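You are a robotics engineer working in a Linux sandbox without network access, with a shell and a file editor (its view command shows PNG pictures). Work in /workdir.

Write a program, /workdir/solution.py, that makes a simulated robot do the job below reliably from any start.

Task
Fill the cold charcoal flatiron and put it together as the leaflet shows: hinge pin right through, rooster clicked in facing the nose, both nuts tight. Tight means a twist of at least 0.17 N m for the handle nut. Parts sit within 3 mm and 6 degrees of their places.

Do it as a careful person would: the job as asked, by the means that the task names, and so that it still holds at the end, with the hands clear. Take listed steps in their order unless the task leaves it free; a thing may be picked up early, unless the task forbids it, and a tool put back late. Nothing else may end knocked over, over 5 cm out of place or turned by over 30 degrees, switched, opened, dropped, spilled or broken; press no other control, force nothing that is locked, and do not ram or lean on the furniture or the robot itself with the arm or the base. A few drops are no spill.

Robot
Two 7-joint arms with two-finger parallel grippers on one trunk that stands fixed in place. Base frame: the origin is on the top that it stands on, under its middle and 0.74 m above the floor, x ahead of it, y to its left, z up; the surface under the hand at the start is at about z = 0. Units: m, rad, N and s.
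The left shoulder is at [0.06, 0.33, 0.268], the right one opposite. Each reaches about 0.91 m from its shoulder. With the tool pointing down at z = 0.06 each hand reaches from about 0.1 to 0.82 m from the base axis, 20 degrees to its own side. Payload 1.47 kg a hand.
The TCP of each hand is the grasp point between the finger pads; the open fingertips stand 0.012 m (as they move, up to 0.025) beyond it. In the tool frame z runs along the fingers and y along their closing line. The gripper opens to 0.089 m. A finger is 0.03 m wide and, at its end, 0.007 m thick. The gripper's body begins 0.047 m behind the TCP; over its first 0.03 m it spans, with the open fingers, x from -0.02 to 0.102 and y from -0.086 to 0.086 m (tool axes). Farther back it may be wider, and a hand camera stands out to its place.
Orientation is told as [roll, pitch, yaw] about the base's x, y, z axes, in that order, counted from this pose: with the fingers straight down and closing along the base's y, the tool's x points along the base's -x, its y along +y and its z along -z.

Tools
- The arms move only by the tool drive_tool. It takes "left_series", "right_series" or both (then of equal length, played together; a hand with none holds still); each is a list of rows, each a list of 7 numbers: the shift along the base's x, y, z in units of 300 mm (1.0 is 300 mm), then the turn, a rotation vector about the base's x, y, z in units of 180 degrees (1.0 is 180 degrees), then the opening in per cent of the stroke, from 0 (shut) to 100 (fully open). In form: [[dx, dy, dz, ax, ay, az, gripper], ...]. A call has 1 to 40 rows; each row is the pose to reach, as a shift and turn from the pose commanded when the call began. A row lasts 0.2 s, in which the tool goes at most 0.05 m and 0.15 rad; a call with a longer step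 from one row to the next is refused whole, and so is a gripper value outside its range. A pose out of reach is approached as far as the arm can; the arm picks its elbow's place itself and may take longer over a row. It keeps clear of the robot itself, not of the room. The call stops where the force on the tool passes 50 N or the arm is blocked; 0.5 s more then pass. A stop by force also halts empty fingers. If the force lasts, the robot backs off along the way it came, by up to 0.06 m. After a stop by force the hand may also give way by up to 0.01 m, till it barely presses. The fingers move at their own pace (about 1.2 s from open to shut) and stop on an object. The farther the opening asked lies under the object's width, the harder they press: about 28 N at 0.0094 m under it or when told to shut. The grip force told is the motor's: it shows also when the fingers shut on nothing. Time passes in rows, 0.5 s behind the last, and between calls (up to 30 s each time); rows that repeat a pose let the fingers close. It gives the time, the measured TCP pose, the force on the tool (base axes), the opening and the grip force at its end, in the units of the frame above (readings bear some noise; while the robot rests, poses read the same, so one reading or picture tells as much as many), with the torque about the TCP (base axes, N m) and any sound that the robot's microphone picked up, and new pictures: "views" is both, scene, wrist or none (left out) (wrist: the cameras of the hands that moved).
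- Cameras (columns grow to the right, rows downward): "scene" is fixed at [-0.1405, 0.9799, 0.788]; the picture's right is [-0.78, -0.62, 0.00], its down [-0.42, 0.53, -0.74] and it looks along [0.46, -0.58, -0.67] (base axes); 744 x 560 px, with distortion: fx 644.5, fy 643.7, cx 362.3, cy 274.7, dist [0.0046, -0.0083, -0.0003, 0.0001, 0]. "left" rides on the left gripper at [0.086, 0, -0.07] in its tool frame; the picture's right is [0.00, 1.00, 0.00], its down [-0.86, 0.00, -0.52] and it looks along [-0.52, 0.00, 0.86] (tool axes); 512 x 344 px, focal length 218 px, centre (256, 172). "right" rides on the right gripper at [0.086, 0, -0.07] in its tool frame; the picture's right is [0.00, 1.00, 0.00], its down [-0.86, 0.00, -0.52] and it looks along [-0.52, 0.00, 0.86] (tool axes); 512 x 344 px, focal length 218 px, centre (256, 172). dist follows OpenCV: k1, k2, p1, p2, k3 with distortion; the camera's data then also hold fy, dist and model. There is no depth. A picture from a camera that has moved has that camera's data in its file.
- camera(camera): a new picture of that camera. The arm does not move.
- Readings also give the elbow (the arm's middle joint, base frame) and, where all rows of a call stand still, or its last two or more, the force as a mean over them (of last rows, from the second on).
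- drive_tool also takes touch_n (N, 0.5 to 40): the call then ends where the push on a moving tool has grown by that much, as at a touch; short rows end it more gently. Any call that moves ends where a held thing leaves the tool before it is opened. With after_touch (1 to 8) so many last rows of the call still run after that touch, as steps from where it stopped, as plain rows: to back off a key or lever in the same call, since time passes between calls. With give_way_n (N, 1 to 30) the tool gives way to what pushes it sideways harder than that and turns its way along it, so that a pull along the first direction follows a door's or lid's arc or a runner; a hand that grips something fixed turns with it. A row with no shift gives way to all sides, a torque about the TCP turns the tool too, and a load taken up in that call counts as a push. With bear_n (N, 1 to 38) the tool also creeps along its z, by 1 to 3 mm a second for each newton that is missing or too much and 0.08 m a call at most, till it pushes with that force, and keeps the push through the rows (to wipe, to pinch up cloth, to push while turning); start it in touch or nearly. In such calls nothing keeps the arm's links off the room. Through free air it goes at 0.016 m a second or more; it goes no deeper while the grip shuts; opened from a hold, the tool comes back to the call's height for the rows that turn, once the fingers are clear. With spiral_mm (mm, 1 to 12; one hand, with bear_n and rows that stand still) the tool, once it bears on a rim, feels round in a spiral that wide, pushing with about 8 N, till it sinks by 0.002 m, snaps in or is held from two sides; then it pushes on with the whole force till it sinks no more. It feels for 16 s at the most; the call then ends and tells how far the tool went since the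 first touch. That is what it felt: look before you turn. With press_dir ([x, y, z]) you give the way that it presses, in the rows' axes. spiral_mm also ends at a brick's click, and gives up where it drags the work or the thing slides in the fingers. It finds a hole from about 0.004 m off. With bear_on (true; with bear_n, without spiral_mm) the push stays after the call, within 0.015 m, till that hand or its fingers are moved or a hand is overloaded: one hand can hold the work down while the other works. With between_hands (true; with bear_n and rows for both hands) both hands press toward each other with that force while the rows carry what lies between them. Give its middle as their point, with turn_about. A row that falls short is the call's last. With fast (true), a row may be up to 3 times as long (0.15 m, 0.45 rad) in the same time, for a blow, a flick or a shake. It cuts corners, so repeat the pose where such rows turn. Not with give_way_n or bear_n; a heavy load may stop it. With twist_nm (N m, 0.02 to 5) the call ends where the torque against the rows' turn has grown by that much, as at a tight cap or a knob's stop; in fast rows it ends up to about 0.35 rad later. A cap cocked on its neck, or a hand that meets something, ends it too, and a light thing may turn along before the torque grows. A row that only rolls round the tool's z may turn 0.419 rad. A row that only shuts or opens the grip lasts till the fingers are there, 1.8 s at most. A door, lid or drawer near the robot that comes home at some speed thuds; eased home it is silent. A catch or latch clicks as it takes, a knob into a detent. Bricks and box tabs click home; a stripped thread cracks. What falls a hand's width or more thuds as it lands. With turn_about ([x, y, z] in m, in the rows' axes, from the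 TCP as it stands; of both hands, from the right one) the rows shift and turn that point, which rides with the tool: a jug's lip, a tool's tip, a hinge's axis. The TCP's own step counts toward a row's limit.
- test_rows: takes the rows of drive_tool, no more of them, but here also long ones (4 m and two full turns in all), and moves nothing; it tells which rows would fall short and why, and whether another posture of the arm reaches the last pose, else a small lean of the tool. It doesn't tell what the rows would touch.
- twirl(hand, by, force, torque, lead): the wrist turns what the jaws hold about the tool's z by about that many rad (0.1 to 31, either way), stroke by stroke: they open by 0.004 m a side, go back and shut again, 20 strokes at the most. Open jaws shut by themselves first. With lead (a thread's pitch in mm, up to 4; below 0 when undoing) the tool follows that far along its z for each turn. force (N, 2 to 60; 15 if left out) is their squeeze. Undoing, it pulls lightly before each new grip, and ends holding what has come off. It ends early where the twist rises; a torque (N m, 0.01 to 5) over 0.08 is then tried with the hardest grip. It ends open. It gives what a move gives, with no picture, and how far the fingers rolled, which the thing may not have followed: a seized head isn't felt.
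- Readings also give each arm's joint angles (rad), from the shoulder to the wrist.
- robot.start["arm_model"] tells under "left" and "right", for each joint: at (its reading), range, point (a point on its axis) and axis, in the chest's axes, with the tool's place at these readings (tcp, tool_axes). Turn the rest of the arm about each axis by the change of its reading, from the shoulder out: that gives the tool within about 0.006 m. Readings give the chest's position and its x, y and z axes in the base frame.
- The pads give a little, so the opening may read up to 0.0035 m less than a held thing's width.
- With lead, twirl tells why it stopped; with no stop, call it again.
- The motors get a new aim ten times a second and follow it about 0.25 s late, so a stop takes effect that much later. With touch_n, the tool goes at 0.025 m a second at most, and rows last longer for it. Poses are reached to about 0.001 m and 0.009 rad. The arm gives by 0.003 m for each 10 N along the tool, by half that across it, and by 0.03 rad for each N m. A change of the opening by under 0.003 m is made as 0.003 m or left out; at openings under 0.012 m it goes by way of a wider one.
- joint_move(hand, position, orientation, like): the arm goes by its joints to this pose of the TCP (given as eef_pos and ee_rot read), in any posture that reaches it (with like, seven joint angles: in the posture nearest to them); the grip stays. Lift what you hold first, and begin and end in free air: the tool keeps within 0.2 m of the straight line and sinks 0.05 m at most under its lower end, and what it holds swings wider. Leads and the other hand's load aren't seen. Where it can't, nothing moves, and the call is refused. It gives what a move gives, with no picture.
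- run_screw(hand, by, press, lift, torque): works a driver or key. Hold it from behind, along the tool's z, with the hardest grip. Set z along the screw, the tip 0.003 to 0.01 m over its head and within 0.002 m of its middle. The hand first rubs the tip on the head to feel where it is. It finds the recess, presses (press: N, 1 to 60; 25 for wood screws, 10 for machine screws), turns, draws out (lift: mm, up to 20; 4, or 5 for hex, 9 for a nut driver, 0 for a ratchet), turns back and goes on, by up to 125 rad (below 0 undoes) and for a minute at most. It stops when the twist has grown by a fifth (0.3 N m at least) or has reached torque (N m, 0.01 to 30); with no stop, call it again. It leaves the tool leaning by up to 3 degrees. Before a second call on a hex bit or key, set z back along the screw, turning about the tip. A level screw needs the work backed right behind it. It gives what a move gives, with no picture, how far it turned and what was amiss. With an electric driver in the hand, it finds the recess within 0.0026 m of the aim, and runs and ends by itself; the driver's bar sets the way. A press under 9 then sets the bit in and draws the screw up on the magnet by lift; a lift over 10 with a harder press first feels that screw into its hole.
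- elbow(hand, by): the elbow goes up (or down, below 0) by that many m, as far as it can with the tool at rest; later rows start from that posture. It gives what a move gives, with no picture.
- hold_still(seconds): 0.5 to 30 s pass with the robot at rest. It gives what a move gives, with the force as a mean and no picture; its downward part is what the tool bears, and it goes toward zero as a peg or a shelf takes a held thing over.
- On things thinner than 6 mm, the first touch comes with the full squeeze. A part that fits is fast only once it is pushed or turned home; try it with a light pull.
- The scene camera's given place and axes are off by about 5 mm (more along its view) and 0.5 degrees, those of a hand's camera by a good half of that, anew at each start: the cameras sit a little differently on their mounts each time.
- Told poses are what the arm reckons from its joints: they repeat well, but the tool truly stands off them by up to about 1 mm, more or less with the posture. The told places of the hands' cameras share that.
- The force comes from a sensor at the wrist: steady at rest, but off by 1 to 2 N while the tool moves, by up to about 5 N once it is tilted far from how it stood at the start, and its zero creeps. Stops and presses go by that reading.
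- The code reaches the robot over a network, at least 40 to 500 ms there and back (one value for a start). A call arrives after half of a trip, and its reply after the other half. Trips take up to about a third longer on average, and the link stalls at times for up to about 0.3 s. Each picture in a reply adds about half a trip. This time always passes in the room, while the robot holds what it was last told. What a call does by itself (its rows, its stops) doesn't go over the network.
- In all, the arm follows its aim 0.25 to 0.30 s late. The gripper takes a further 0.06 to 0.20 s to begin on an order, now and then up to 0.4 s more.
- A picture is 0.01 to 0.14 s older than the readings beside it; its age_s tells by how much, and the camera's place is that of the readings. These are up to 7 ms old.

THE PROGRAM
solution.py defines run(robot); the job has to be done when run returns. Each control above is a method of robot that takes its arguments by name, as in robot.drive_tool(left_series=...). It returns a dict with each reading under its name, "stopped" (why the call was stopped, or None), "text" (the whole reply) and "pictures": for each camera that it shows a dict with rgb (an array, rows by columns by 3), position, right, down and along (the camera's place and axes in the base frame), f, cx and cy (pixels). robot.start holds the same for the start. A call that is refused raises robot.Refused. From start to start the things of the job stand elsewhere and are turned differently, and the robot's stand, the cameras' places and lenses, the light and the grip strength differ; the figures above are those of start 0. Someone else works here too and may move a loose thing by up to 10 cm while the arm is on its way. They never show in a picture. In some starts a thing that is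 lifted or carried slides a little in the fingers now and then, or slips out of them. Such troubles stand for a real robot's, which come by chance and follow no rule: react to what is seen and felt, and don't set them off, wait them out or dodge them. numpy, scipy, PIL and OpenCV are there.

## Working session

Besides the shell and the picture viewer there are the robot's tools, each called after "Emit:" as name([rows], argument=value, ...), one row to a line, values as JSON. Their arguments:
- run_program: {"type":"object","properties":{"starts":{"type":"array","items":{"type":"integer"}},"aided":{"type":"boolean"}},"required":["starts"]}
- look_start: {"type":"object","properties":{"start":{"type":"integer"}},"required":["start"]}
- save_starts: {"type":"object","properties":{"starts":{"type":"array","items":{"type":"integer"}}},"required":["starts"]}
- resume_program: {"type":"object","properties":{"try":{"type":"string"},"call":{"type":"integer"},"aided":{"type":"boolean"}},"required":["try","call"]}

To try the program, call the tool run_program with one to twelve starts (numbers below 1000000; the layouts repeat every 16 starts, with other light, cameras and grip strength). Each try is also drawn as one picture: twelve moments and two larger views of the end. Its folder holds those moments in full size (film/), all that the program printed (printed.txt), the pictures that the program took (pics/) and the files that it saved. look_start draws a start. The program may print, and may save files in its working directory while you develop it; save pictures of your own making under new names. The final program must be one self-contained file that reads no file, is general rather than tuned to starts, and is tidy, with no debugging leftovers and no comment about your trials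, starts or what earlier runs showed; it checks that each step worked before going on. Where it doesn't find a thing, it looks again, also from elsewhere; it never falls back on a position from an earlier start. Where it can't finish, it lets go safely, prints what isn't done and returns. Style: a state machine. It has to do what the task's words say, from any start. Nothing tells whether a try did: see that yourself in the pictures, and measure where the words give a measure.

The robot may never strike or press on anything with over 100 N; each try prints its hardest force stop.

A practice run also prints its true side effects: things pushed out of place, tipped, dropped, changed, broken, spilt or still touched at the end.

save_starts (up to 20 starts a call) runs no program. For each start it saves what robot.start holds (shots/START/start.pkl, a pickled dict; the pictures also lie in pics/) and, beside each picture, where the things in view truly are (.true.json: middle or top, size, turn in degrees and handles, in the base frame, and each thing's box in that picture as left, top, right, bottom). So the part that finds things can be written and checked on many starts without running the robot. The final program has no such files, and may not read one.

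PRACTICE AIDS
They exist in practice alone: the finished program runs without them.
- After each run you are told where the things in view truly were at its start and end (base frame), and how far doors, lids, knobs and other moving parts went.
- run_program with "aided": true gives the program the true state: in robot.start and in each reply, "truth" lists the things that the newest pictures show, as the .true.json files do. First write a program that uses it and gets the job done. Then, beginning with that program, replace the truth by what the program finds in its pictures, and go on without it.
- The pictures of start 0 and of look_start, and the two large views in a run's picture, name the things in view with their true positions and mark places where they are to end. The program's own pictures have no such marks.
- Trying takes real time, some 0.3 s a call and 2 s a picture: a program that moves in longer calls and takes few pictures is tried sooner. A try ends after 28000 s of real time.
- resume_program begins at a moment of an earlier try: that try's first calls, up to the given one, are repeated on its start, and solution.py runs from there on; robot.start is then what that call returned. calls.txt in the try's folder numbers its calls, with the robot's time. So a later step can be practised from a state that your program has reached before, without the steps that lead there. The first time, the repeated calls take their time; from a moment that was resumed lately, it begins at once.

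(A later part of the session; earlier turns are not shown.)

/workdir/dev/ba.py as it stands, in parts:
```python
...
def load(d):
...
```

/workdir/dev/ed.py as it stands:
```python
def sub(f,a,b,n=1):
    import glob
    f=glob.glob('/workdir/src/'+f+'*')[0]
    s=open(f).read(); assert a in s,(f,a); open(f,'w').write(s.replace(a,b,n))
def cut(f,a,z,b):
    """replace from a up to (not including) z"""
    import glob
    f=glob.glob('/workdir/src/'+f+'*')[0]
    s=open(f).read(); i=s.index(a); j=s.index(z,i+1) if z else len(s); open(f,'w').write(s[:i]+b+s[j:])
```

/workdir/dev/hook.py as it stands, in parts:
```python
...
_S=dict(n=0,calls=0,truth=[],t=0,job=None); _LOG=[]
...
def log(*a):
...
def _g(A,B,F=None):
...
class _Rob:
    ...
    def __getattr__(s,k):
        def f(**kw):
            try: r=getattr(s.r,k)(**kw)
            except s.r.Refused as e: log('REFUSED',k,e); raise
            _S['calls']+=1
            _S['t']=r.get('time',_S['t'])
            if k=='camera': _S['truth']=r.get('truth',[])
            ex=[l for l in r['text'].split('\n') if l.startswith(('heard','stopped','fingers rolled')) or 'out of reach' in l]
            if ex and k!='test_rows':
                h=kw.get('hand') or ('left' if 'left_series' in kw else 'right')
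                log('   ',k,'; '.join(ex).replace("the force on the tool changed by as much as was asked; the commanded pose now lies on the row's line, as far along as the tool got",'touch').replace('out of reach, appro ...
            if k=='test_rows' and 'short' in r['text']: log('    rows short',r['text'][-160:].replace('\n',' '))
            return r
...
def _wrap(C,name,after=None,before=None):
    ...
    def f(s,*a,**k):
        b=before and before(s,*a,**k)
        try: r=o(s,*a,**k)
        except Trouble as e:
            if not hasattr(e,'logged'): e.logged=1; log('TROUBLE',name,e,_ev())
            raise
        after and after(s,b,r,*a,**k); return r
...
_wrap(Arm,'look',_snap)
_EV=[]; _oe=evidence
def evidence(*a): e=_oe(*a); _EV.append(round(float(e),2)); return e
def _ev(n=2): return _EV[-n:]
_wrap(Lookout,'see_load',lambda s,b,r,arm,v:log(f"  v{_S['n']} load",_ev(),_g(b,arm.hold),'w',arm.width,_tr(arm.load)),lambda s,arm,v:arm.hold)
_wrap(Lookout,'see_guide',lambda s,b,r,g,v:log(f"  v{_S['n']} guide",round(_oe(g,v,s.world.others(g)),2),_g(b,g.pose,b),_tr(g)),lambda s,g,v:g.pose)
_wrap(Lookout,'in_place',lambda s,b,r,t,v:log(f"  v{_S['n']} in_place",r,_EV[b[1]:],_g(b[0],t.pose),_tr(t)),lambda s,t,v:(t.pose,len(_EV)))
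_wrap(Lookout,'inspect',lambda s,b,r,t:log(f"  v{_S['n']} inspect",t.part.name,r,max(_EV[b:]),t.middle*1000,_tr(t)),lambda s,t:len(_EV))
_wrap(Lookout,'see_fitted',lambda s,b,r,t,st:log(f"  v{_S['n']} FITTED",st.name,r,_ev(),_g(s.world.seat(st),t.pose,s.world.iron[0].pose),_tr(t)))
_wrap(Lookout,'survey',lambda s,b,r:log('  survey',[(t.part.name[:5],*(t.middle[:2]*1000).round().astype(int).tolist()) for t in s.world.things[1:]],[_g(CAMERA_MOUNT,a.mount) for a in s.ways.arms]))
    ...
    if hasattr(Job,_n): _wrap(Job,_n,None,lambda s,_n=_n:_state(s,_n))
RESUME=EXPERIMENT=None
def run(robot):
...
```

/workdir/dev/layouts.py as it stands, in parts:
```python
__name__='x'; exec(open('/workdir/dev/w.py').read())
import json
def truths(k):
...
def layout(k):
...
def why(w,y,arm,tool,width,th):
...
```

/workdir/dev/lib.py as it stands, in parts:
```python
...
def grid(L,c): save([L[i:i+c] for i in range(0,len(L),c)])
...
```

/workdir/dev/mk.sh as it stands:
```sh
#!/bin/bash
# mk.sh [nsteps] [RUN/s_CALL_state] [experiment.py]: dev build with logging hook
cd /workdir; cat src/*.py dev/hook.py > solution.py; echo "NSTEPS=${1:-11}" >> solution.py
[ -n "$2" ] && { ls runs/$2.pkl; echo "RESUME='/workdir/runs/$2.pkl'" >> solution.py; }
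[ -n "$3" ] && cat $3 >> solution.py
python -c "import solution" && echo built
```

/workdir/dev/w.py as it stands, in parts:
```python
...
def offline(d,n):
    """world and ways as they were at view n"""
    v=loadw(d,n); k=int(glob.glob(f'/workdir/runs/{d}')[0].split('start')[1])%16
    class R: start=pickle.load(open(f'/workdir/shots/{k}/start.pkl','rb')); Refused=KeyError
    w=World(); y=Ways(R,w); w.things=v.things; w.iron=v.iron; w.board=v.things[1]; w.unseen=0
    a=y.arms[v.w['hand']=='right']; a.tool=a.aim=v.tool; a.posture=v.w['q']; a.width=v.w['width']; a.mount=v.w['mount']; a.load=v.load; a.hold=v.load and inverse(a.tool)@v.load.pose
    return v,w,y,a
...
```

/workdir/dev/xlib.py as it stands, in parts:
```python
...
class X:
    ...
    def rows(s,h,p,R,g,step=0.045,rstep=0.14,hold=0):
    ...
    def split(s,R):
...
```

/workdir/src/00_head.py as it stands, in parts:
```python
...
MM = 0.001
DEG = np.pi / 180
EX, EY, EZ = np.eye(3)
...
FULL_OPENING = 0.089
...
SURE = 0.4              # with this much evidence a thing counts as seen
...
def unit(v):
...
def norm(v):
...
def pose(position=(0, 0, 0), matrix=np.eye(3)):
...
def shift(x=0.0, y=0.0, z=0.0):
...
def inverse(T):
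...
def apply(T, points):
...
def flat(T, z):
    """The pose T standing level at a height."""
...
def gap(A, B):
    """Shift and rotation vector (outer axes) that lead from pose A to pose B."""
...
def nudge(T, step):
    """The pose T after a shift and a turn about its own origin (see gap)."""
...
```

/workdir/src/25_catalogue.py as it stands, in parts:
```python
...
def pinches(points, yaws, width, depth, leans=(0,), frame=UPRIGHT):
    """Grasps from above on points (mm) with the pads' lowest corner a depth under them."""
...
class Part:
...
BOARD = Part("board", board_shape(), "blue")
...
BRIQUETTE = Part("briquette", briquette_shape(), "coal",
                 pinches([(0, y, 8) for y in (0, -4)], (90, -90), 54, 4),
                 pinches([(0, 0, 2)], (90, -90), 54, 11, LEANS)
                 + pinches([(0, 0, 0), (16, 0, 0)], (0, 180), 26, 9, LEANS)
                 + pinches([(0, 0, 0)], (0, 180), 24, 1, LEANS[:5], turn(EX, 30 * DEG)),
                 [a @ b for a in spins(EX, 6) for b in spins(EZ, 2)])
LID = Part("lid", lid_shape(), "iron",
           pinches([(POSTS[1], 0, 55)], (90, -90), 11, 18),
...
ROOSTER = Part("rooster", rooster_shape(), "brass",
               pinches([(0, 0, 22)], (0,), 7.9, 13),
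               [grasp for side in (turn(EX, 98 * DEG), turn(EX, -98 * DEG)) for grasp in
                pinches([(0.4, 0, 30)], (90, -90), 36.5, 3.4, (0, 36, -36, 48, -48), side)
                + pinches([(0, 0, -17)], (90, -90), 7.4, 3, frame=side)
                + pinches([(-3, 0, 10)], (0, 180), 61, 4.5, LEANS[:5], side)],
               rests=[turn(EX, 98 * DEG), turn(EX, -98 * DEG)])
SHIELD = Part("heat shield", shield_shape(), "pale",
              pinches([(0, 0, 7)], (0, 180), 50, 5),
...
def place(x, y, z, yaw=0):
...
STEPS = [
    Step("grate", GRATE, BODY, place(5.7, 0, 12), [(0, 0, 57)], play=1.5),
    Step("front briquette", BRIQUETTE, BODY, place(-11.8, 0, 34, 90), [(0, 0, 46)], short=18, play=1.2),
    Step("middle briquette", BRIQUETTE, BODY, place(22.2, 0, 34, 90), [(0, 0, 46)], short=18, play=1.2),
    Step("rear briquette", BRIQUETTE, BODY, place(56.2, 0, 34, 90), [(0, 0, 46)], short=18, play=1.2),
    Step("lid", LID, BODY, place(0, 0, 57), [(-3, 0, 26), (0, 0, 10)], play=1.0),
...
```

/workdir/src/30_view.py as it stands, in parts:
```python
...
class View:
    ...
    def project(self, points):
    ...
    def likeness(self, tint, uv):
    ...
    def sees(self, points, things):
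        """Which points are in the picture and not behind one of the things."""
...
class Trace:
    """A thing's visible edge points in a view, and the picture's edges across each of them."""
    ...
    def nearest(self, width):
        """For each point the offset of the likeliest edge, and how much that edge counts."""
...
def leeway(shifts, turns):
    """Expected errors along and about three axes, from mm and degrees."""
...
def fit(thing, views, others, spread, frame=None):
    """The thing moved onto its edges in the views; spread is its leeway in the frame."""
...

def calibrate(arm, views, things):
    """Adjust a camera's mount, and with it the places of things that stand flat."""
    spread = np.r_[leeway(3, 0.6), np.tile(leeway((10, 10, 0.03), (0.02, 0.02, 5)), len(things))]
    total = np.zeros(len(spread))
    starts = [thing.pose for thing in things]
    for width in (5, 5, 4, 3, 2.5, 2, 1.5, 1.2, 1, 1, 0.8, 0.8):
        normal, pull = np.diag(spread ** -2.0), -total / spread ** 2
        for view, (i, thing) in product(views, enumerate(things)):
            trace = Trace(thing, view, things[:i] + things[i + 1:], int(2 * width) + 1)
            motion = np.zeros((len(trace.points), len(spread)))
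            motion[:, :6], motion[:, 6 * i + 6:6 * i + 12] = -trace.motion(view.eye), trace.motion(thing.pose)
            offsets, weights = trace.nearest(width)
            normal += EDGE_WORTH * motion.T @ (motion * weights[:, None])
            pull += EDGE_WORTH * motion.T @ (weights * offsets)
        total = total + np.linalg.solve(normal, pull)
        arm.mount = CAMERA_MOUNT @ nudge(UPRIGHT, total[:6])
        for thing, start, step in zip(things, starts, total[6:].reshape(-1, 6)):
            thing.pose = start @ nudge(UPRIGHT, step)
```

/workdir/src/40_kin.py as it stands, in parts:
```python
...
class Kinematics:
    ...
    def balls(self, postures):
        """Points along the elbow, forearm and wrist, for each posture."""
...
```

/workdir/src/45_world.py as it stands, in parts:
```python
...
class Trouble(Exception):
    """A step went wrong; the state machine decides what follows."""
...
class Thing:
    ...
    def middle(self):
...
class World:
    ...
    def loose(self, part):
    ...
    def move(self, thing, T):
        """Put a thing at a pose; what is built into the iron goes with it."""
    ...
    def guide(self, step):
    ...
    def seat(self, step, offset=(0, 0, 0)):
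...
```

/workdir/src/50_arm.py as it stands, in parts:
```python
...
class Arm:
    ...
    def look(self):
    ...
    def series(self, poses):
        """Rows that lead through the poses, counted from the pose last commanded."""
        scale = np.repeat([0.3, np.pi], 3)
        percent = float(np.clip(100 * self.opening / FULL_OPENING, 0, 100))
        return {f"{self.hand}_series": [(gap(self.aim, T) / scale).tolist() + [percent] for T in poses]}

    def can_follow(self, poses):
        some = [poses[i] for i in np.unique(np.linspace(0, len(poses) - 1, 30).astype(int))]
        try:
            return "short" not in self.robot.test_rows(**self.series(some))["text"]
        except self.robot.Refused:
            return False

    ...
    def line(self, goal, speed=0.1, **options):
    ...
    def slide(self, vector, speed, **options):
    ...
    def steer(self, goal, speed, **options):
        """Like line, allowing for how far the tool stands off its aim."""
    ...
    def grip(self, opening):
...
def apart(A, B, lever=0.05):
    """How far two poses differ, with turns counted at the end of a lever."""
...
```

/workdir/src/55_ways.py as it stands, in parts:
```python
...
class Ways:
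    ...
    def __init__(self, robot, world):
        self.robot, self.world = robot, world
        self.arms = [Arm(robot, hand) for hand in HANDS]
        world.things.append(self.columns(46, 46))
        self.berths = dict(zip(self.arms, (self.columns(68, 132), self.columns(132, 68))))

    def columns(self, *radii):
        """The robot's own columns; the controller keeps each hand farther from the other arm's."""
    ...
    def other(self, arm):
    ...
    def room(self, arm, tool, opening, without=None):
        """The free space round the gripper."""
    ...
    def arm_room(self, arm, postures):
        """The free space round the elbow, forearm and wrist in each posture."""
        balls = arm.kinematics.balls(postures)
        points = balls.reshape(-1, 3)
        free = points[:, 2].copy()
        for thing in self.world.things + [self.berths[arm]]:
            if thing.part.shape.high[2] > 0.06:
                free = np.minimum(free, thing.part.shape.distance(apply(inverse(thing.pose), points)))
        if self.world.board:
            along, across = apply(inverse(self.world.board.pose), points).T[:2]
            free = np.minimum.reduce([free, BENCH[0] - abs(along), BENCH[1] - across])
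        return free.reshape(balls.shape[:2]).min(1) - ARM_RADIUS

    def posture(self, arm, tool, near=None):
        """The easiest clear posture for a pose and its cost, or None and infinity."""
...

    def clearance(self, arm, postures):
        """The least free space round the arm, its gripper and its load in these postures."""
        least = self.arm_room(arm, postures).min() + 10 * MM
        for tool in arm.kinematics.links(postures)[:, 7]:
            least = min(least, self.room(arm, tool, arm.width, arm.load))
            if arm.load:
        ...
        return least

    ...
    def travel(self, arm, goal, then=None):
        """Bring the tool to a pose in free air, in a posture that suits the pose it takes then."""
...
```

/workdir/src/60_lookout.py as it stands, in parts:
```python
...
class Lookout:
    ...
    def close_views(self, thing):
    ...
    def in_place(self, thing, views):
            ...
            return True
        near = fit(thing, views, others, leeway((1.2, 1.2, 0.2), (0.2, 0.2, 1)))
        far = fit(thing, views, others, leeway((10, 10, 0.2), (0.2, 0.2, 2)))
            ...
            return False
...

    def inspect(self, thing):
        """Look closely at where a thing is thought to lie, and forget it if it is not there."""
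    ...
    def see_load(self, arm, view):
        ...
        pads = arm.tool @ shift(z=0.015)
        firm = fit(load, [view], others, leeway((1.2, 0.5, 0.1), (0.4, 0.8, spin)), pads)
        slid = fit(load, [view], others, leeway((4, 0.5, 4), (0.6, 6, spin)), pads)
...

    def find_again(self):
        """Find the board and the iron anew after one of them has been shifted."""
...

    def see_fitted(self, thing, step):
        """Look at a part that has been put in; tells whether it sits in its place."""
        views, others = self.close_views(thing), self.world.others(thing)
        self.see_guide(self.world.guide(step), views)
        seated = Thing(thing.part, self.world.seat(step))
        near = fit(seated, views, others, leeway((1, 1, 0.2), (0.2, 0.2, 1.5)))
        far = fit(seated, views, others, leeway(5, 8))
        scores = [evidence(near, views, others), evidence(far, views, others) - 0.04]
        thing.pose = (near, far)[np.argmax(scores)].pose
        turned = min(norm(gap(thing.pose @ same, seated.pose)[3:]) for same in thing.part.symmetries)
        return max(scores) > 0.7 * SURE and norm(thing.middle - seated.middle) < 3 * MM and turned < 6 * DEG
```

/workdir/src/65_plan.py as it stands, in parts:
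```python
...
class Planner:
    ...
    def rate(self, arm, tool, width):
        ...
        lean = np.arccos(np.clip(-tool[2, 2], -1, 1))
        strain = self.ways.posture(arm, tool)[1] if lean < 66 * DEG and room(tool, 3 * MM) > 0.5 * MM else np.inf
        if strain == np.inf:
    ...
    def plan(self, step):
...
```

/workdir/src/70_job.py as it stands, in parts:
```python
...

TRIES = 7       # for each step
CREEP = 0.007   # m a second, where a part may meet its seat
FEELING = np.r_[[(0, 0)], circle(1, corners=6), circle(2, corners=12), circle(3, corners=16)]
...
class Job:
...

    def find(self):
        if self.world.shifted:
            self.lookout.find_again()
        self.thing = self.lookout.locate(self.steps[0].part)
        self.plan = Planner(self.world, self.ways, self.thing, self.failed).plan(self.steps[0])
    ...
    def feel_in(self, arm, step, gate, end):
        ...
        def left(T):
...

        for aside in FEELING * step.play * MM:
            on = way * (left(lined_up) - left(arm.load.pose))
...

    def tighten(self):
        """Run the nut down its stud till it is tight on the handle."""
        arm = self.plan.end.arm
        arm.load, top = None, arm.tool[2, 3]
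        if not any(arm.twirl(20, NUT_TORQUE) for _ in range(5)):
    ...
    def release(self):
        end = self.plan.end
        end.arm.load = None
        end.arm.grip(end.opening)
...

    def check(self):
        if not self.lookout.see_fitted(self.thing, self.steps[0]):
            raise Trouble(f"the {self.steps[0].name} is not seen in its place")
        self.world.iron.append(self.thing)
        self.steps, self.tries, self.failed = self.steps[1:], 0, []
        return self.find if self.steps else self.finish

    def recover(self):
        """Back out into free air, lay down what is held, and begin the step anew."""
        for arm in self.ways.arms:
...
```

View /tmp/a.png

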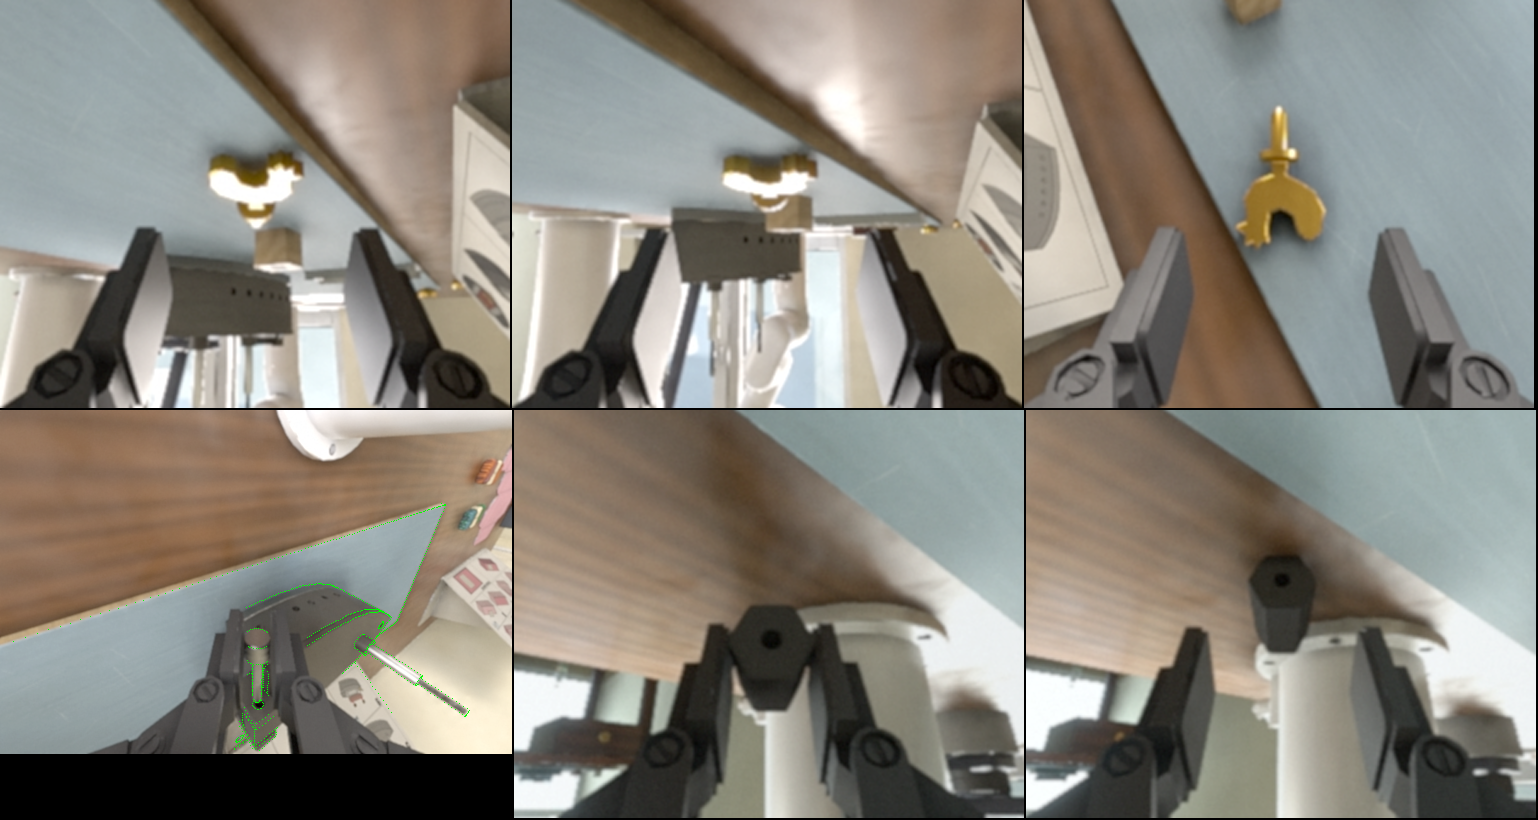

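```bash
cd /workdir && (cd runs/028_start10 && for f in w_*.pkl; do n=${f#w_}; n=${n%.pkl}; [ $((10#$n)) -gt 60 ] && rm $f; done; rm -rf pics; ls s_* | awk -F_ '$2>200' | xargs rm); cat > /tmp/t.py <<'E'
exec(open('/workdir/dev/layouts.py').read())
v,w,y,a=offline('028_start10',35)
th=w.loose(BRIQUETTE)[0]
for st in STEPS[1:4]:
  for g in BRIQUETTE.holds[::2]:
    tool=w.seat(st,(0,0,st.short))@g.tool
    print(why(w,y,a,tool,.057,th))
q=np.array([[0.57,-1.09,-0.75,3.16,-0.76,1.08,-0.99],[-0.26,-1.01,-0.04,3.12,-0.04,1.03,-1.83]])
print(y.arm_room(a,q)); print(a.kinematics.balls(q).round(3)*1000)
E
python /tmp/t.py
```

```text
left r=0.183 z=0.087 [[-0.29 -1.08  0.61  3.16  0.61  1.06 -1.88]] c=[1.4] armroom=[-15.5] berth=30 [('body', 0.3)] low 65.5
left r=0.184 z=0.087 [[ 0.52 -1.07 -0.61  3.16 -0.61  1.06 -1.05]] c=[1.39] armroom=[-15.19] berth=30 [('body', 1.1)] low 65.5
left r=0.190 z=0.087 [[ 0.05 -0.95  0.36  3.16  0.36  0.94 -1.53]] c=[0.94] armroom=[-11.16] berth=30 [('body', 3.5)] low 65.5
left r=0.191 z=0.087 [[ 0.48 -0.93 -0.28  3.16 -0.28  0.92 -1.09]] c=[0.84] armroom=[-9.93] berth=30 [('body', 3.5)] low 65.5
left r=0.202 z=0.087 [[ 0.44 -0.83  0.01  3.13  0.01  0.84 -1.13]] c=[0.56] armroom=[-2.39] berth=30 [('body', 3.5)] low 65.5
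left r=0.203 z=0.087 [[ 0.48 -0.82 -0.03  3.13 -0.03  0.84 -1.09]] c=[0.53] armroom=[-0.6] berth=30 [('body', 3.0)] low 65.5
[-0.03 -0.01]
[[[-125.  491.  438.]
  [ -73.  521.  487.]
  [ -10.  479.  447.]
  [  53.  437.  406.]
  [ 116.  396.  365.]
  [ 179.  354.  325.]
  [ 242.  312.  324.]
  [ 242.  312.  257.]]

 [[-154.  276.  468.]
  [-116.  289.  535.]
  [ -45.  308.  491.]
  [  26.  327.  447.]
  [  97.  346.  403.]
  [ 168.  365.  359.]
  [ 242.  384.  359.]
  [ 242.  384.  292.]]]
```

```bash
cd /workdir && cat > /tmp/e.py <<'E'
exec(open('/workdir/dev/ed.py').read())
s=open('dev/hook.py').read()
s=s.replace("""            _S['calls']+=1
""","""            _S['calls']+=1
            if _S['calls']>MAXCALLS: raise RuntimeError('watchdog')
""").replace("RESUME=EXPERIMENT=None","RESUME=EXPERIMENT=None; MAXCALLS=1300")
s=s.replace("if not hasattr(e,'logged'): e.logged=1; log('TROUBLE',name,e,_ev())","if not hasattr(e,'logged') and _S.get('last')!=(_S['calls'],str(e)): e.logged=1; _S['last']=(_S['calls'],str(e)); log('TROUBLE',name,e,_ev())")
open('dev/hook.py','w').write(s)
E
python /tmp/e.py
cat > /tmp/x.py <<'E'
def EXPERIMENT(j):
    a=j.ways.arms[0]; w=j.world; th=w.iron[-1]; st=STEPS[1]
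    g=pinches([(0,0,12)],(90,-90),28,0)
    def tru():
        a.look(); return [(t['name'][:6],t['centre'],t['yaw']) for t in _S['truth'] if norm(np.subtract(t['centre'],th.middle))<.04]
    g=min(g,key=lambda g:j.ways.posture(a,th.pose@g.tool)[1])
    j.ways.travel(a,shift(z=.03)@th.pose@g.tool); a.grip(.028); print(tru())
    for goal,press in ((place(0,0,0),1),(place(-4,0,0),1),(place(0,3,0,3),2),(place(0,0,0),2)):
        T=th.pose@g.tool; G=w.seat(st)@goal@g.tool
        a.line(shift(z=.004)@T,.03); a.line(shift(z=-.004)@T,.005,touch_n=2); a.slide(-EZ*press*MM,.01); f=a.force
        d=gap(T,G); d[2:5]=0; t0=a.tool
        a.line(nudge(a.aim,d),.004); print('F',f,a.force,'moved',_g(t0,a.tool,w.iron[0].pose),'asked',_g(T,G,w.iron[0].pose))
        a.slide(.03*EZ,.03); p=th.pose
        j.lookout.see_fitted(th,st); print('  thing',_g(p,th.pose,w.iron[0].pose),'off',_g(w.seat(st),th.pose,w.iron[0].pose),tru())
        j.ways.travel(a,shift(z=.03)@th.pose@g.tool); a.grip(.028)
E
dev/mk.sh 11 028_start2/s_179_find /tmp/x.py
```

```text
runs/028_start2/s_179_find.pkl
built
```

Emit:
resume_program(try="028_start2", call=179, aided=true)

```text
start 2: the program ran to its end; ended at 412 s after 94 calls; force stops 0; side effects: none; picture: runs/029_start2/film.png
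truly, at the start (base frame, m): fire grate middle [0.199, 0.522, 0.023], turned 36.0 degrees; charcoal briquette middle [0.389, 0.446, 0.021], turned -46.0 degrees; charcoal briquette middle [0.31, 0.577, 0.021], turned -176.0 degrees; charcoal briquette middle [0.208, 0.285, 0.021], turned -21.0 degrees; flatiron lid middle [0.218, 0.058, 0.061], turned 69.0 degrees; hinge pin middle [0.422, 0.145, 0.026], turned -90.0 degrees; heat shield middle [0.423, 0.218, 0.015], turned 179.0 degrees; wooden handle middle [0.377, 0.025, 0.02], turned -90.0 degrees; rooster latch middle [0.452, 0.516, 0.017], turned 151.0 degrees; handle nut middle [0.516, -0.004, 0.007], turned -73.0 degrees; handle nut middle [0.465, -0.026, 0.016], turned -95.0 degrees; charcoal flatiron leaflet middle [0.618, 0.316, 0.133], turned -93.0 degrees; charcoal flatiron work board middle [0.342, 0.3, 0.017], turned -90.0 degrees; flatiron body middle [0.292, 0.299, 0.05], turned -90.0 degrees
truly, at the end (base frame, m): fire grate middle [0.29, 0.294, 0.039], turned -90.0 degrees; charcoal briquette middle [0.293, 0.312, 0.043], turned -89.0 degrees; charcoal briquette middle [0.31, 0.577, 0.021], turned -176.0 degrees; charcoal briquette middle [0.208, 0.285, 0.021], turned -21.0 degrees; flatiron lid middle [0.218, 0.058, 0.061], turned 69.0 degrees; hinge pin middle [0.422, 0.145, 0.026], turned -90.0 degrees; heat shield middle [0.423, 0.218, 0.015], turned 179.0 degrees; wooden handle middle [0.377, 0.025, 0.02], turned -90.0 degrees; rooster latch middle [0.452, 0.516, 0.017], turned 151.0 degrees; handle nut middle [0.516, -0.004, 0.007], turned -73.0 degrees; handle nut middle [0.465, -0.026, 0.016], turned -95.0 degrees; flatiron body middle [0.292, 0.299, 0.05], turned -90.0 degrees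; charcoal flatiron work board middle [0.342, 0.3, 0.017], turned -90.0 degrees; charcoal flatiron leaflet middle [0.618, 0.316, 0.133], turned -93.0 degrees
[('fire g', [0.292, 0.294, 0.039], -90.0), ('charco', [0.295, 0.311, 0.043], -90.0), ('flatir', [0.292, 0.299, 0.05], -90.0)]
F [-0.6  0.3  2.7] [ 0.3 -0.1  0.6] moved [ 0.2 -2.6 -1.4][0. 0. 0.] asked [-0.2 -2.9  0. ][0.  0.  0.1]
  thing [ 0. -0.  0.][-0.   0.  -0.1] off [ 0.2  2.8 -0. ][-0.   0.  -0.2] [('fire g', [0.292, 0.294, 0.039], -90.0), ('charco', [0.295, 0.311, 0.043], -90.0), ('flatir', [0.292, 0.299, 0.05], -90.0)]
F [-0.4  0.5  3.1] [2.1 0.8 3. ] moved [ 0.1 -5.9 -0.1][ 0.2 -0.   0.1] asked [-0.2 -6.8  0. ][ 0.  -0.   0.2]
  thing [-0.4 -5.8 -0. ][0.  0.  0.4] off [-0.1 -3.2 -0. ][0.  0.  0.2] [('fire g', [0.29, 0.294, 0.039], -90.0), ('charco', [0.289, 0.312, 0.043], -90.0), ('flatir', [0.292, 0.299, 0.05], -90.0)]
F [-1.5 -0.1  5.7] [ 0.5 -1.5  4.9] moved [-3.   3.8  0.2][ 0.1 -0.3  3.3] asked [-2.9  3.2  0. ][-0.  -0.   2.8]
  thing [-2.6  3.2  0. ][ 0. -0.  3.] off [-2.9  0.1  0. ][0.  0.  3.2] [('fire g', [0.29, 0.294, 0.039], -90.0), ('charco', [0.292, 0.314, 0.043], -87.0), ('flatir', [0.292, 0.3, 0.05], -90.0)]
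F [-1.7  0.7  6.1] [0.8 1.9 4.8] moved [ 2.4  0.8 -0.1][ 0.1  0.1 -2.9] asked [ 2.9 -0.1 -0. ][-0.  -0.  -3.2]
  thing [2.1 0.5 0. ][-0.   0.  -1.9] off [-0.7  0.6  0. ][-0.   0.   1.3] [('fire g', [0.29, 0.294, 0.039], -90.0), ('charco', [0.293, 0.312, 0.043], -89.0), ('flatir', [0.292, 0.299, 0.05], -90.0)]
```

```bash
cd /workdir && cat > /tmp/e.py <<'E'
exec(open('/workdir/dev/ed.py').read())
# arm room
sub('55','''        world.things.append(self.columns(46, 46))
        self.berths = dict(zip(self.arms, (self.columns(68, 132), self.columns(132, 68))))
''','''        self.trunk = self.columns(46, 46)
        self.berths = dict(zip(self.arms, (self.columns(68, 132), self.columns(132, 68))))
        world.things.append(self.trunk)
''')
sub('55','''        free = points[:, 2].copy()
        for thing in self.world.things + [self.berths[arm]]:
''','''        free = np.minimum(points[:, 2], np.hypot(*(points - self.other(arm).kinematics.shoulder).T[:2]) - 0.12)
        for thing in self.world.others(self.trunk):
''')
# unwrap
cut('50','        scale = np.repeat','\n    def can_follow','''        percent, rows, last = float(np.clip(100 * self.opening / FULL_OPENING, 0, 100)), [], np.zeros(3)
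        for T in poses:
            moved_by, turned_by = np.split(gap(self.aim, T), 2)
            last = min((turned_by + 2 * np.pi * n * unit(turned_by) for n in (0, -1)), key=lambda r: norm(r - last))
            rows.append([*(moved_by / 0.3).tolist(), *(last / np.pi).tolist(), percent])
        return {f"{self.hand}_series": rows}
''')
# evidence
cut('30','def evidence','def calibrate','''def match(thing, views, others):
    """From 0 to 1: how well the views show the thing's edges at its pose."""
    traces = [Trace(thing, view, others, 3) for view in views]
    return sum(trace.nearest(1.0)[1].sum() for trace in traces) / (20 + sum(trace.weights.sum() for trace in traces))


def evidence(thing, views, others):
    """Like match, but the thing's colour has to show as well."""
    tint, inner = 0, thing.inner
    for view in views:
        seen = view.sees(inner, others)
        tint = max(tint, view.likeness(thing.part.tint, view.project(inner))[0] @ seen / (seen.sum() + 1))
    return match(thing, views, others) * min(1, 2.2 * tint)


def refit(thing, views, others, spreads, frame=None):
    """The match and the pose of the best fit; a wider leeway has to match clearly better."""
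    fits = [fit(thing, views, others, spread, frame) for spread in spreads]
    scores = [match(each, views, others) for each in fits]
    best = np.argmax(scores - 0.04 * np.arange(len(fits)))
    return scores[best], fits[best].pose


''')
cut('60','        near = fit(thing, views, others, leeway((1.2','    def inspect','''        score, seen = refit(thing, views, others, [leeway((1.2, 1.2, 0.2), (0.2, 0.2, 1)),
                                                   leeway((10, 10, 0.2), (0.2, 0.2, 2))])
        if score < 0.7 * SURE or apart(seen, thing.pose) > 5 * MM:
            return False
        thing.pose = seen
        return True

''')
cut('60','        firm = fit(load','    def find_again','''        score, seen = refit(load, [view], others, [leeway((1.2, 0.5, 0.1), (0.4, 0.8, spin)),
                                                   leeway((4, 0.5, 4), (0.6, 6, spin))], pads)
        if score < 0.6 * SURE:
            raise Trouble(f"the {load.part.name} does not sit in the fingers as it should")
        load.pose, arm.hold = seen, inverse(arm.tool) @ seen

    def see_guide(self, guide, views):
        """Measure where the iron or the board stands; a single picture counts for less."""
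        spread = leeway((1, 1, 0.01), (0.01, 0.01, 0.35))
        score, seen = refit(guide, views, self.world.others(guide), [0.12 * len(views) ** 3 * spread, 4 * spread])
        if score < 0.7 * SURE:
            self.world.shifted = True
            raise Trouble(f"the {guide.part.name} is not where it was")
        self.world.move(guide, seen)

''')
cut('60','    def see_fitted','','''    def see_fitted(self, thing, step):
        """Look at a part that has been put in; tells how far it is from its place, and how far turned."""
        thing.pose = self.world.seat(step)
        views, others = self.close_views(thing), self.world.others(thing)
        self.see_guide(self.world.guide(step), views)
        seated = Thing(thing.part, self.world.seat(step))
        score, thing.pose = refit(seated, views, others, [leeway((1, 1, 0.2), (0.2, 0.2, 1.5)),
                                                          leeway((5, 5, 0.3), (0.3, 0.3, 6)), leeway(5, 8)])
        if score < 0.7 * SURE:
            raise Trouble(f"the {step.name} is not seen in its place")
        return (norm(thing.middle - seated.middle),
                min(norm(gap(thing.pose @ same, seated.pose)[3:]) for same in thing.part.symmetries))
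''')
sub('25','''SHIELD = Part(''','''SHIELD = Part(''')
sub('25','''LID = Part("lid"''','''FINGERTIPS = pinches([(0, 0, 12)], (90, -90), 36, 0)     # on top of a briquette, either side of the grate's tab
LID = Part("lid"''')
sub('70','TRIES = 7 ','TRIES = 12')
sub('70','''    def find(self):
        if self.world.shifted:''','''    def find(self):
        if len(self.failed) >= TRIES:
            return self.finish
        if self.world.shifted:''')
cut('70','        for aside in FEELING','    def tighten','''        spots, hint, calm = list(FEELING * step.play * MM), np.zeros(2), arm.force
        for _ in range(20):
            aside = spots.pop(np.argmin([norm(spot - hint) + 0.3 * norm(spot) for spot in spots]))
            on = way * (left(lined_up) - left(arm.load.pose))
            arm.steer(pose(on + aside @ sideways) @ lined_up @ inverse(arm.hold), 0.01)
            arm.slide(way * (left(arm.load.pose) - end + 1.5 * MM), CREEP, touch_n=step.force)
            if left(arm.load.pose) < end + 2.5 * MM:
                return
            pushed = sideways @ (arm.force - calm)
            hint = aside + unit(pushed) * step.play * MM if norm(pushed) > 0.9 else 0.5 * hint
            arm.slide(-2.5 * MM * way, 0.02)
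        raise Trouble(f"the {step.part.name} does not go in")

    def click(self):
        """Press the rooster home; if it is not heard to snap in, try it with a light pull."""
        arm, snapped = self.plan.end.arm, False
        top = arm.aim
        while not snapped and arm.force[2] < 42 and (top - arm.aim)[2, 3] < 0.024:
            arm.slide(-2 * MM * EZ, 0.005)
            snapped = "snap" in arm.reply["text"]
        arm.slide(EZ * (arm.tool - arm.aim)[2, 3], 0.02)
        if not snapped:
            if arm.slide(6 * MM * EZ, 0.003, touch_n=2.5):
                raise Trouble("the rooster has not clicked in")
            arm.slide(-MM * EZ, 0.01)
        return self.release

''')
sub('70','arm.load, top = None, arm.tool[2, 3]','arm.load = None')
cut('70','    def check','        self.world.iron.append','''    def check(self):
        step = self.steps[0]
        off, turned = self.lookout.see_fitted(self.thing, step)
        lies_flat = abs((self.thing.pose - self.world.seat(step))[2, 3]) < 2 * MM
        if step.part is BRIQUETTE and lies_flat and (off > 1.6 * MM or turned > 3 * DEG) and self.tries < TRIES:
            return self.adjust
        if off > 2.8 * MM or turned > 5.5 * DEG:
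            raise Trouble(f"the {step.name} sits {off / MM:.0f} mm and {turned / DEG:.0f} degrees off its place")
''')
sub('70','''    def recover(self):''','''    def adjust(self):
        """Slide a briquette to the middle of its bay under the fingertips."""
        self.tries += 1
        thing, seat = self.thing, self.world.seat(self.steps[0])
        lies = flat(min((thing.pose @ same for same in thing.part.symmetries), key=lambda T: apart(T, seat)), seat[2, 3])
        aside = shift(-0.5 * (inverse(seat) @ lies)[0, 3])
        arm, touch = min(product(self.ways.arms, [aside @ each.tool for each in FINGERTIPS]),
                         key=lambda option: self.ways.effort(option[0], seat @ option[1], FINGERTIPS[0].width))
        arm.grip(FINGERTIPS[0].width)
        self.ways.travel(arm, shift(z=0.03) @ lies @ touch, lies @ touch)
        arm.steer(shift(z=-4 * MM) @ lies @ touch, CREEP, touch_n=2)
        arm.slide(-1.5 * MM * EZ, 0.01)
        goal = seat @ inverse(lies) @ arm.aim
        # Going too far and back again leaves the grate, which is dragged along, in its middle.
        arm.line(pose(1.8 * MM * unit((goal - arm.aim)[:3, 3])) @ goal, 0.005)
        arm.line(goal, 0.005)
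        arm.slide(0.035 * EZ, 0.04)
        return self.check

    def recover(self):''')
s=open('dev/hook.py').read()
s=s.replace("_oe=evidence\ndef evidence(*a)","_oe=match\ndef match(*a)").replace("st.name,r,_ev(),","st.name,_ev(3),").replace('guide",round(_oe(g,v,s.world.others(g)),2)','guide",_ev()')
open('dev/hook.py','w').write(s)
s=open('dev/w.py').read().replace("w.things=v.things;","w.things=v.things; y.trunk=v.things[0];"); open('dev/w.py','w').write(s)
E
python /tmp/e.py; export OMP_NUM_THREADS=1; timeout 560 python dev/t_plan.py
```

```text
0: grat L0>0, briq L0>4, briq L0~0@15 L0>2, briq L0>3, lid L0>0, pin L0>2, roos FAIL[0.5  0.58 0.01], shie L0>0, hand L1>0, nut L0>0, nut L1>0, 7s
1: grat L2>2, briq L0>5, briq L0>2, briq L0>3, lid L0>0, pin L0>2, roos L0~0@0 L1>1 L0>0, shie L0>1, hand L0>0, nut L1~0@15 L0>0, nut L0>0, 18s
2: grat L0>0, briq L0>4, briq L0>2, briq L2~1@42 L0>3, lid L0>0, pin L0>2, roos L1>1 L0>0, shie L0>0, hand L0>0, nut L0>0, nut L0>0, 7s
3: grat L0>0, briq L0>5, briq L0>2, briq L0>3, lid L0>0, pin L0>2, roos L2>1 L0>0, shie L0~0@0 L0>1, hand L1>0, nut L0>0, nut L0>0, 7s
4: grat L0>0, briq L0>5, briq L0>2, briq L0>3, lid L0>0, pin L0>2, roos FAIL[0.17 0.23 0.02], shie L0>1, hand L0>0, nut L0>0, nut L0>0, 3s
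5: grat L0>0, briq L0>4, briq L0>2, briq L2>3, lid R0>1, pin L0>2, roos L0~0@0 L1>1 L0>0, shie L0~0@15 L0>0, hand L0>0, nut L0>0, nut L1>0, 16s
6: grat L0>0, briq L0>5, briq L0>2, briq L0>3, lid L0>0, pin L0>2, roos FAIL[0.16 0.29 0.02], shie L0>1, hand L1>0, nut L0>0, nut L0>0, 3s
7: grat L0>0, briq L0>4, briq L0>2, briq L0>3, lid L0>0, pin L0>2, roos L1>1 L0>0, shie L0~0@0 L0>0, hand L0>0, nut L1>0, nut L1>0, 7s
8: grat L0>0, briq L2>5, briq L0>2, briq L0>3, lid L0>0, pin L0>2, roos L0~0@0 L1>1 L0>0, shie L0>1, hand L1>0, nut L0>0, nut L0>0, 12s
9: grat L0>0, briq L0>4, briq L4~0@15 L0>2, briq L2>3, lid L0>0, pin L0>2, roos L1>1 L0>0, shie L0>0, hand R1~1@38 L0>0, nut L1>0, nut L0>0, 10s
10: grat L1>0, briq L0>5, briq L0>2, briq L1~1@30 L0>3, lid L0>0, pin L0>2, roos L0~0@0 L1>1 L0>0, shie L2>1, hand L0>0, nut L0~1@9 L0>0, nut L1>0, 19s
11: grat L0>0, briq L0>4, briq L2~1@30 L0>2, briq L0>3, lid L0>0, pin L0>2, roos L1>1 L0>0, shie L0>0, hand L0>0, nut L1>0, nut L1>0, 7s
12: grat L0>0, briq L0>5, briq L1>2, briq L1~1@30 L0>3, lid L0>0, pin L0>2, roos L1>1 L0>0, shie L0~0@0 L0>1, hand L0>0, nut L0>0, nut L1>0, 11s
13: grat L1>0, briq L1>5, briq L0>2, briq L2>3, lid L0>0, pin L0>2, roos FAIL[0.44 0.47 0.01], shie L0>1, hand L0>0, nut L0>0, nut L0>0, 3s
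14: grat L0>0, briq L0>4, briq L0>2, briq L1~0@15 L0>3, lid L0>0, pin L0>2, roos L1>1 L0>0, shie L0>0, hand L0>0, nut R1~0@15 L0>0, nut L1>0, 14s
15: grat L0>0, briq L2>4, briq L0>2, briq L0>3, lid L0>0, pin L1>2, roos L0~0@0 L1>1 L0>0, shie L0>0, hand R0>1, nut R0>0, nut R0~1@3 R0>0, 18s
```

```bash
cd /workdir && cat > /tmp/e.py <<'E'
exec(open('/workdir/dev/ed.py').read())
sub('55','''    def clearance(self''','''    def effort(self, arm, tool, opening, without=None):
        """The strain of taking a pose; infinite if the arm cannot or the gripper has no room."""
        return self.posture(arm, tool)[1] if self.room(arm, tool, opening, without) > 0.5 * MM else np.inf

    def clearance(self''')
sub('70','FINGERTIPS[0].width))','FINGERTIPS[0].width, thing))')
sub('65','''self.ways.posture(arm, tool)[1] if lean < 66 * DEG and room(tool, 3 * MM) > 0.5 * MM else np.inf''','''self.ways.effort(arm, tool, width + 3 * MM, self.thing) if lean < 66 * DEG else np.inf''')
E
python /tmp/e.py; cat >> dev/layouts.py <<'E'
def topview(w,c,r=.09,extra=()):
    im=np.full((360,360,3),255,np.uint8)
    for t in [*w.things,*extra]:
        for s in t.part.shape.solids:
            p=((apply(t.pose,s)[:,:2]-c[:2])/r*180*(1,-1)+180).astype(np.int32); cv2.polylines(im,[cv2.convexHull(p)],True,(200,0,0) if t.part is ROOSTER else (0,0,200) if t.part is BOARD else (0,0,0))
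    return im
E
cat > /tmp/t.py <<'E'
exec(open('/workdir/dev/layouts.py').read())
L=[]
for k in (0,4,6,13):
    w,y=layout(k); th=w.loose(ROOSTER)[0]; L.append(topview(w,th.middle)); print(k,[(t['centre'],t['yaw'],t['tilt'],t['size']) for t in truths(k) if 'rooster' in t['name']],th.pose[2])
grid(L,4)
E
python /tmp/t.py
```

```text
0 [([0.496, 0.576, 0.008], 14.0, 98, [0.037, 0.018, 0.06])] [ 0.    0.99 -0.14  0.01]
4 [([0.165, 0.232, 0.017], 92.0, 98, [0.037, 0.018, 0.06])] [-0.03  0.99 -0.14  0.02]
6 [([0.16, 0.289, 0.017], 50.0, 98, [0.037, 0.018, 0.06])] [-0.03  0.99 -0.14  0.02]
13 [([0.441, 0.472, 0.011], -119.0, 78, [0.037, 0.018, 0.06])] [0.2  0.95 0.23 0.01]
```

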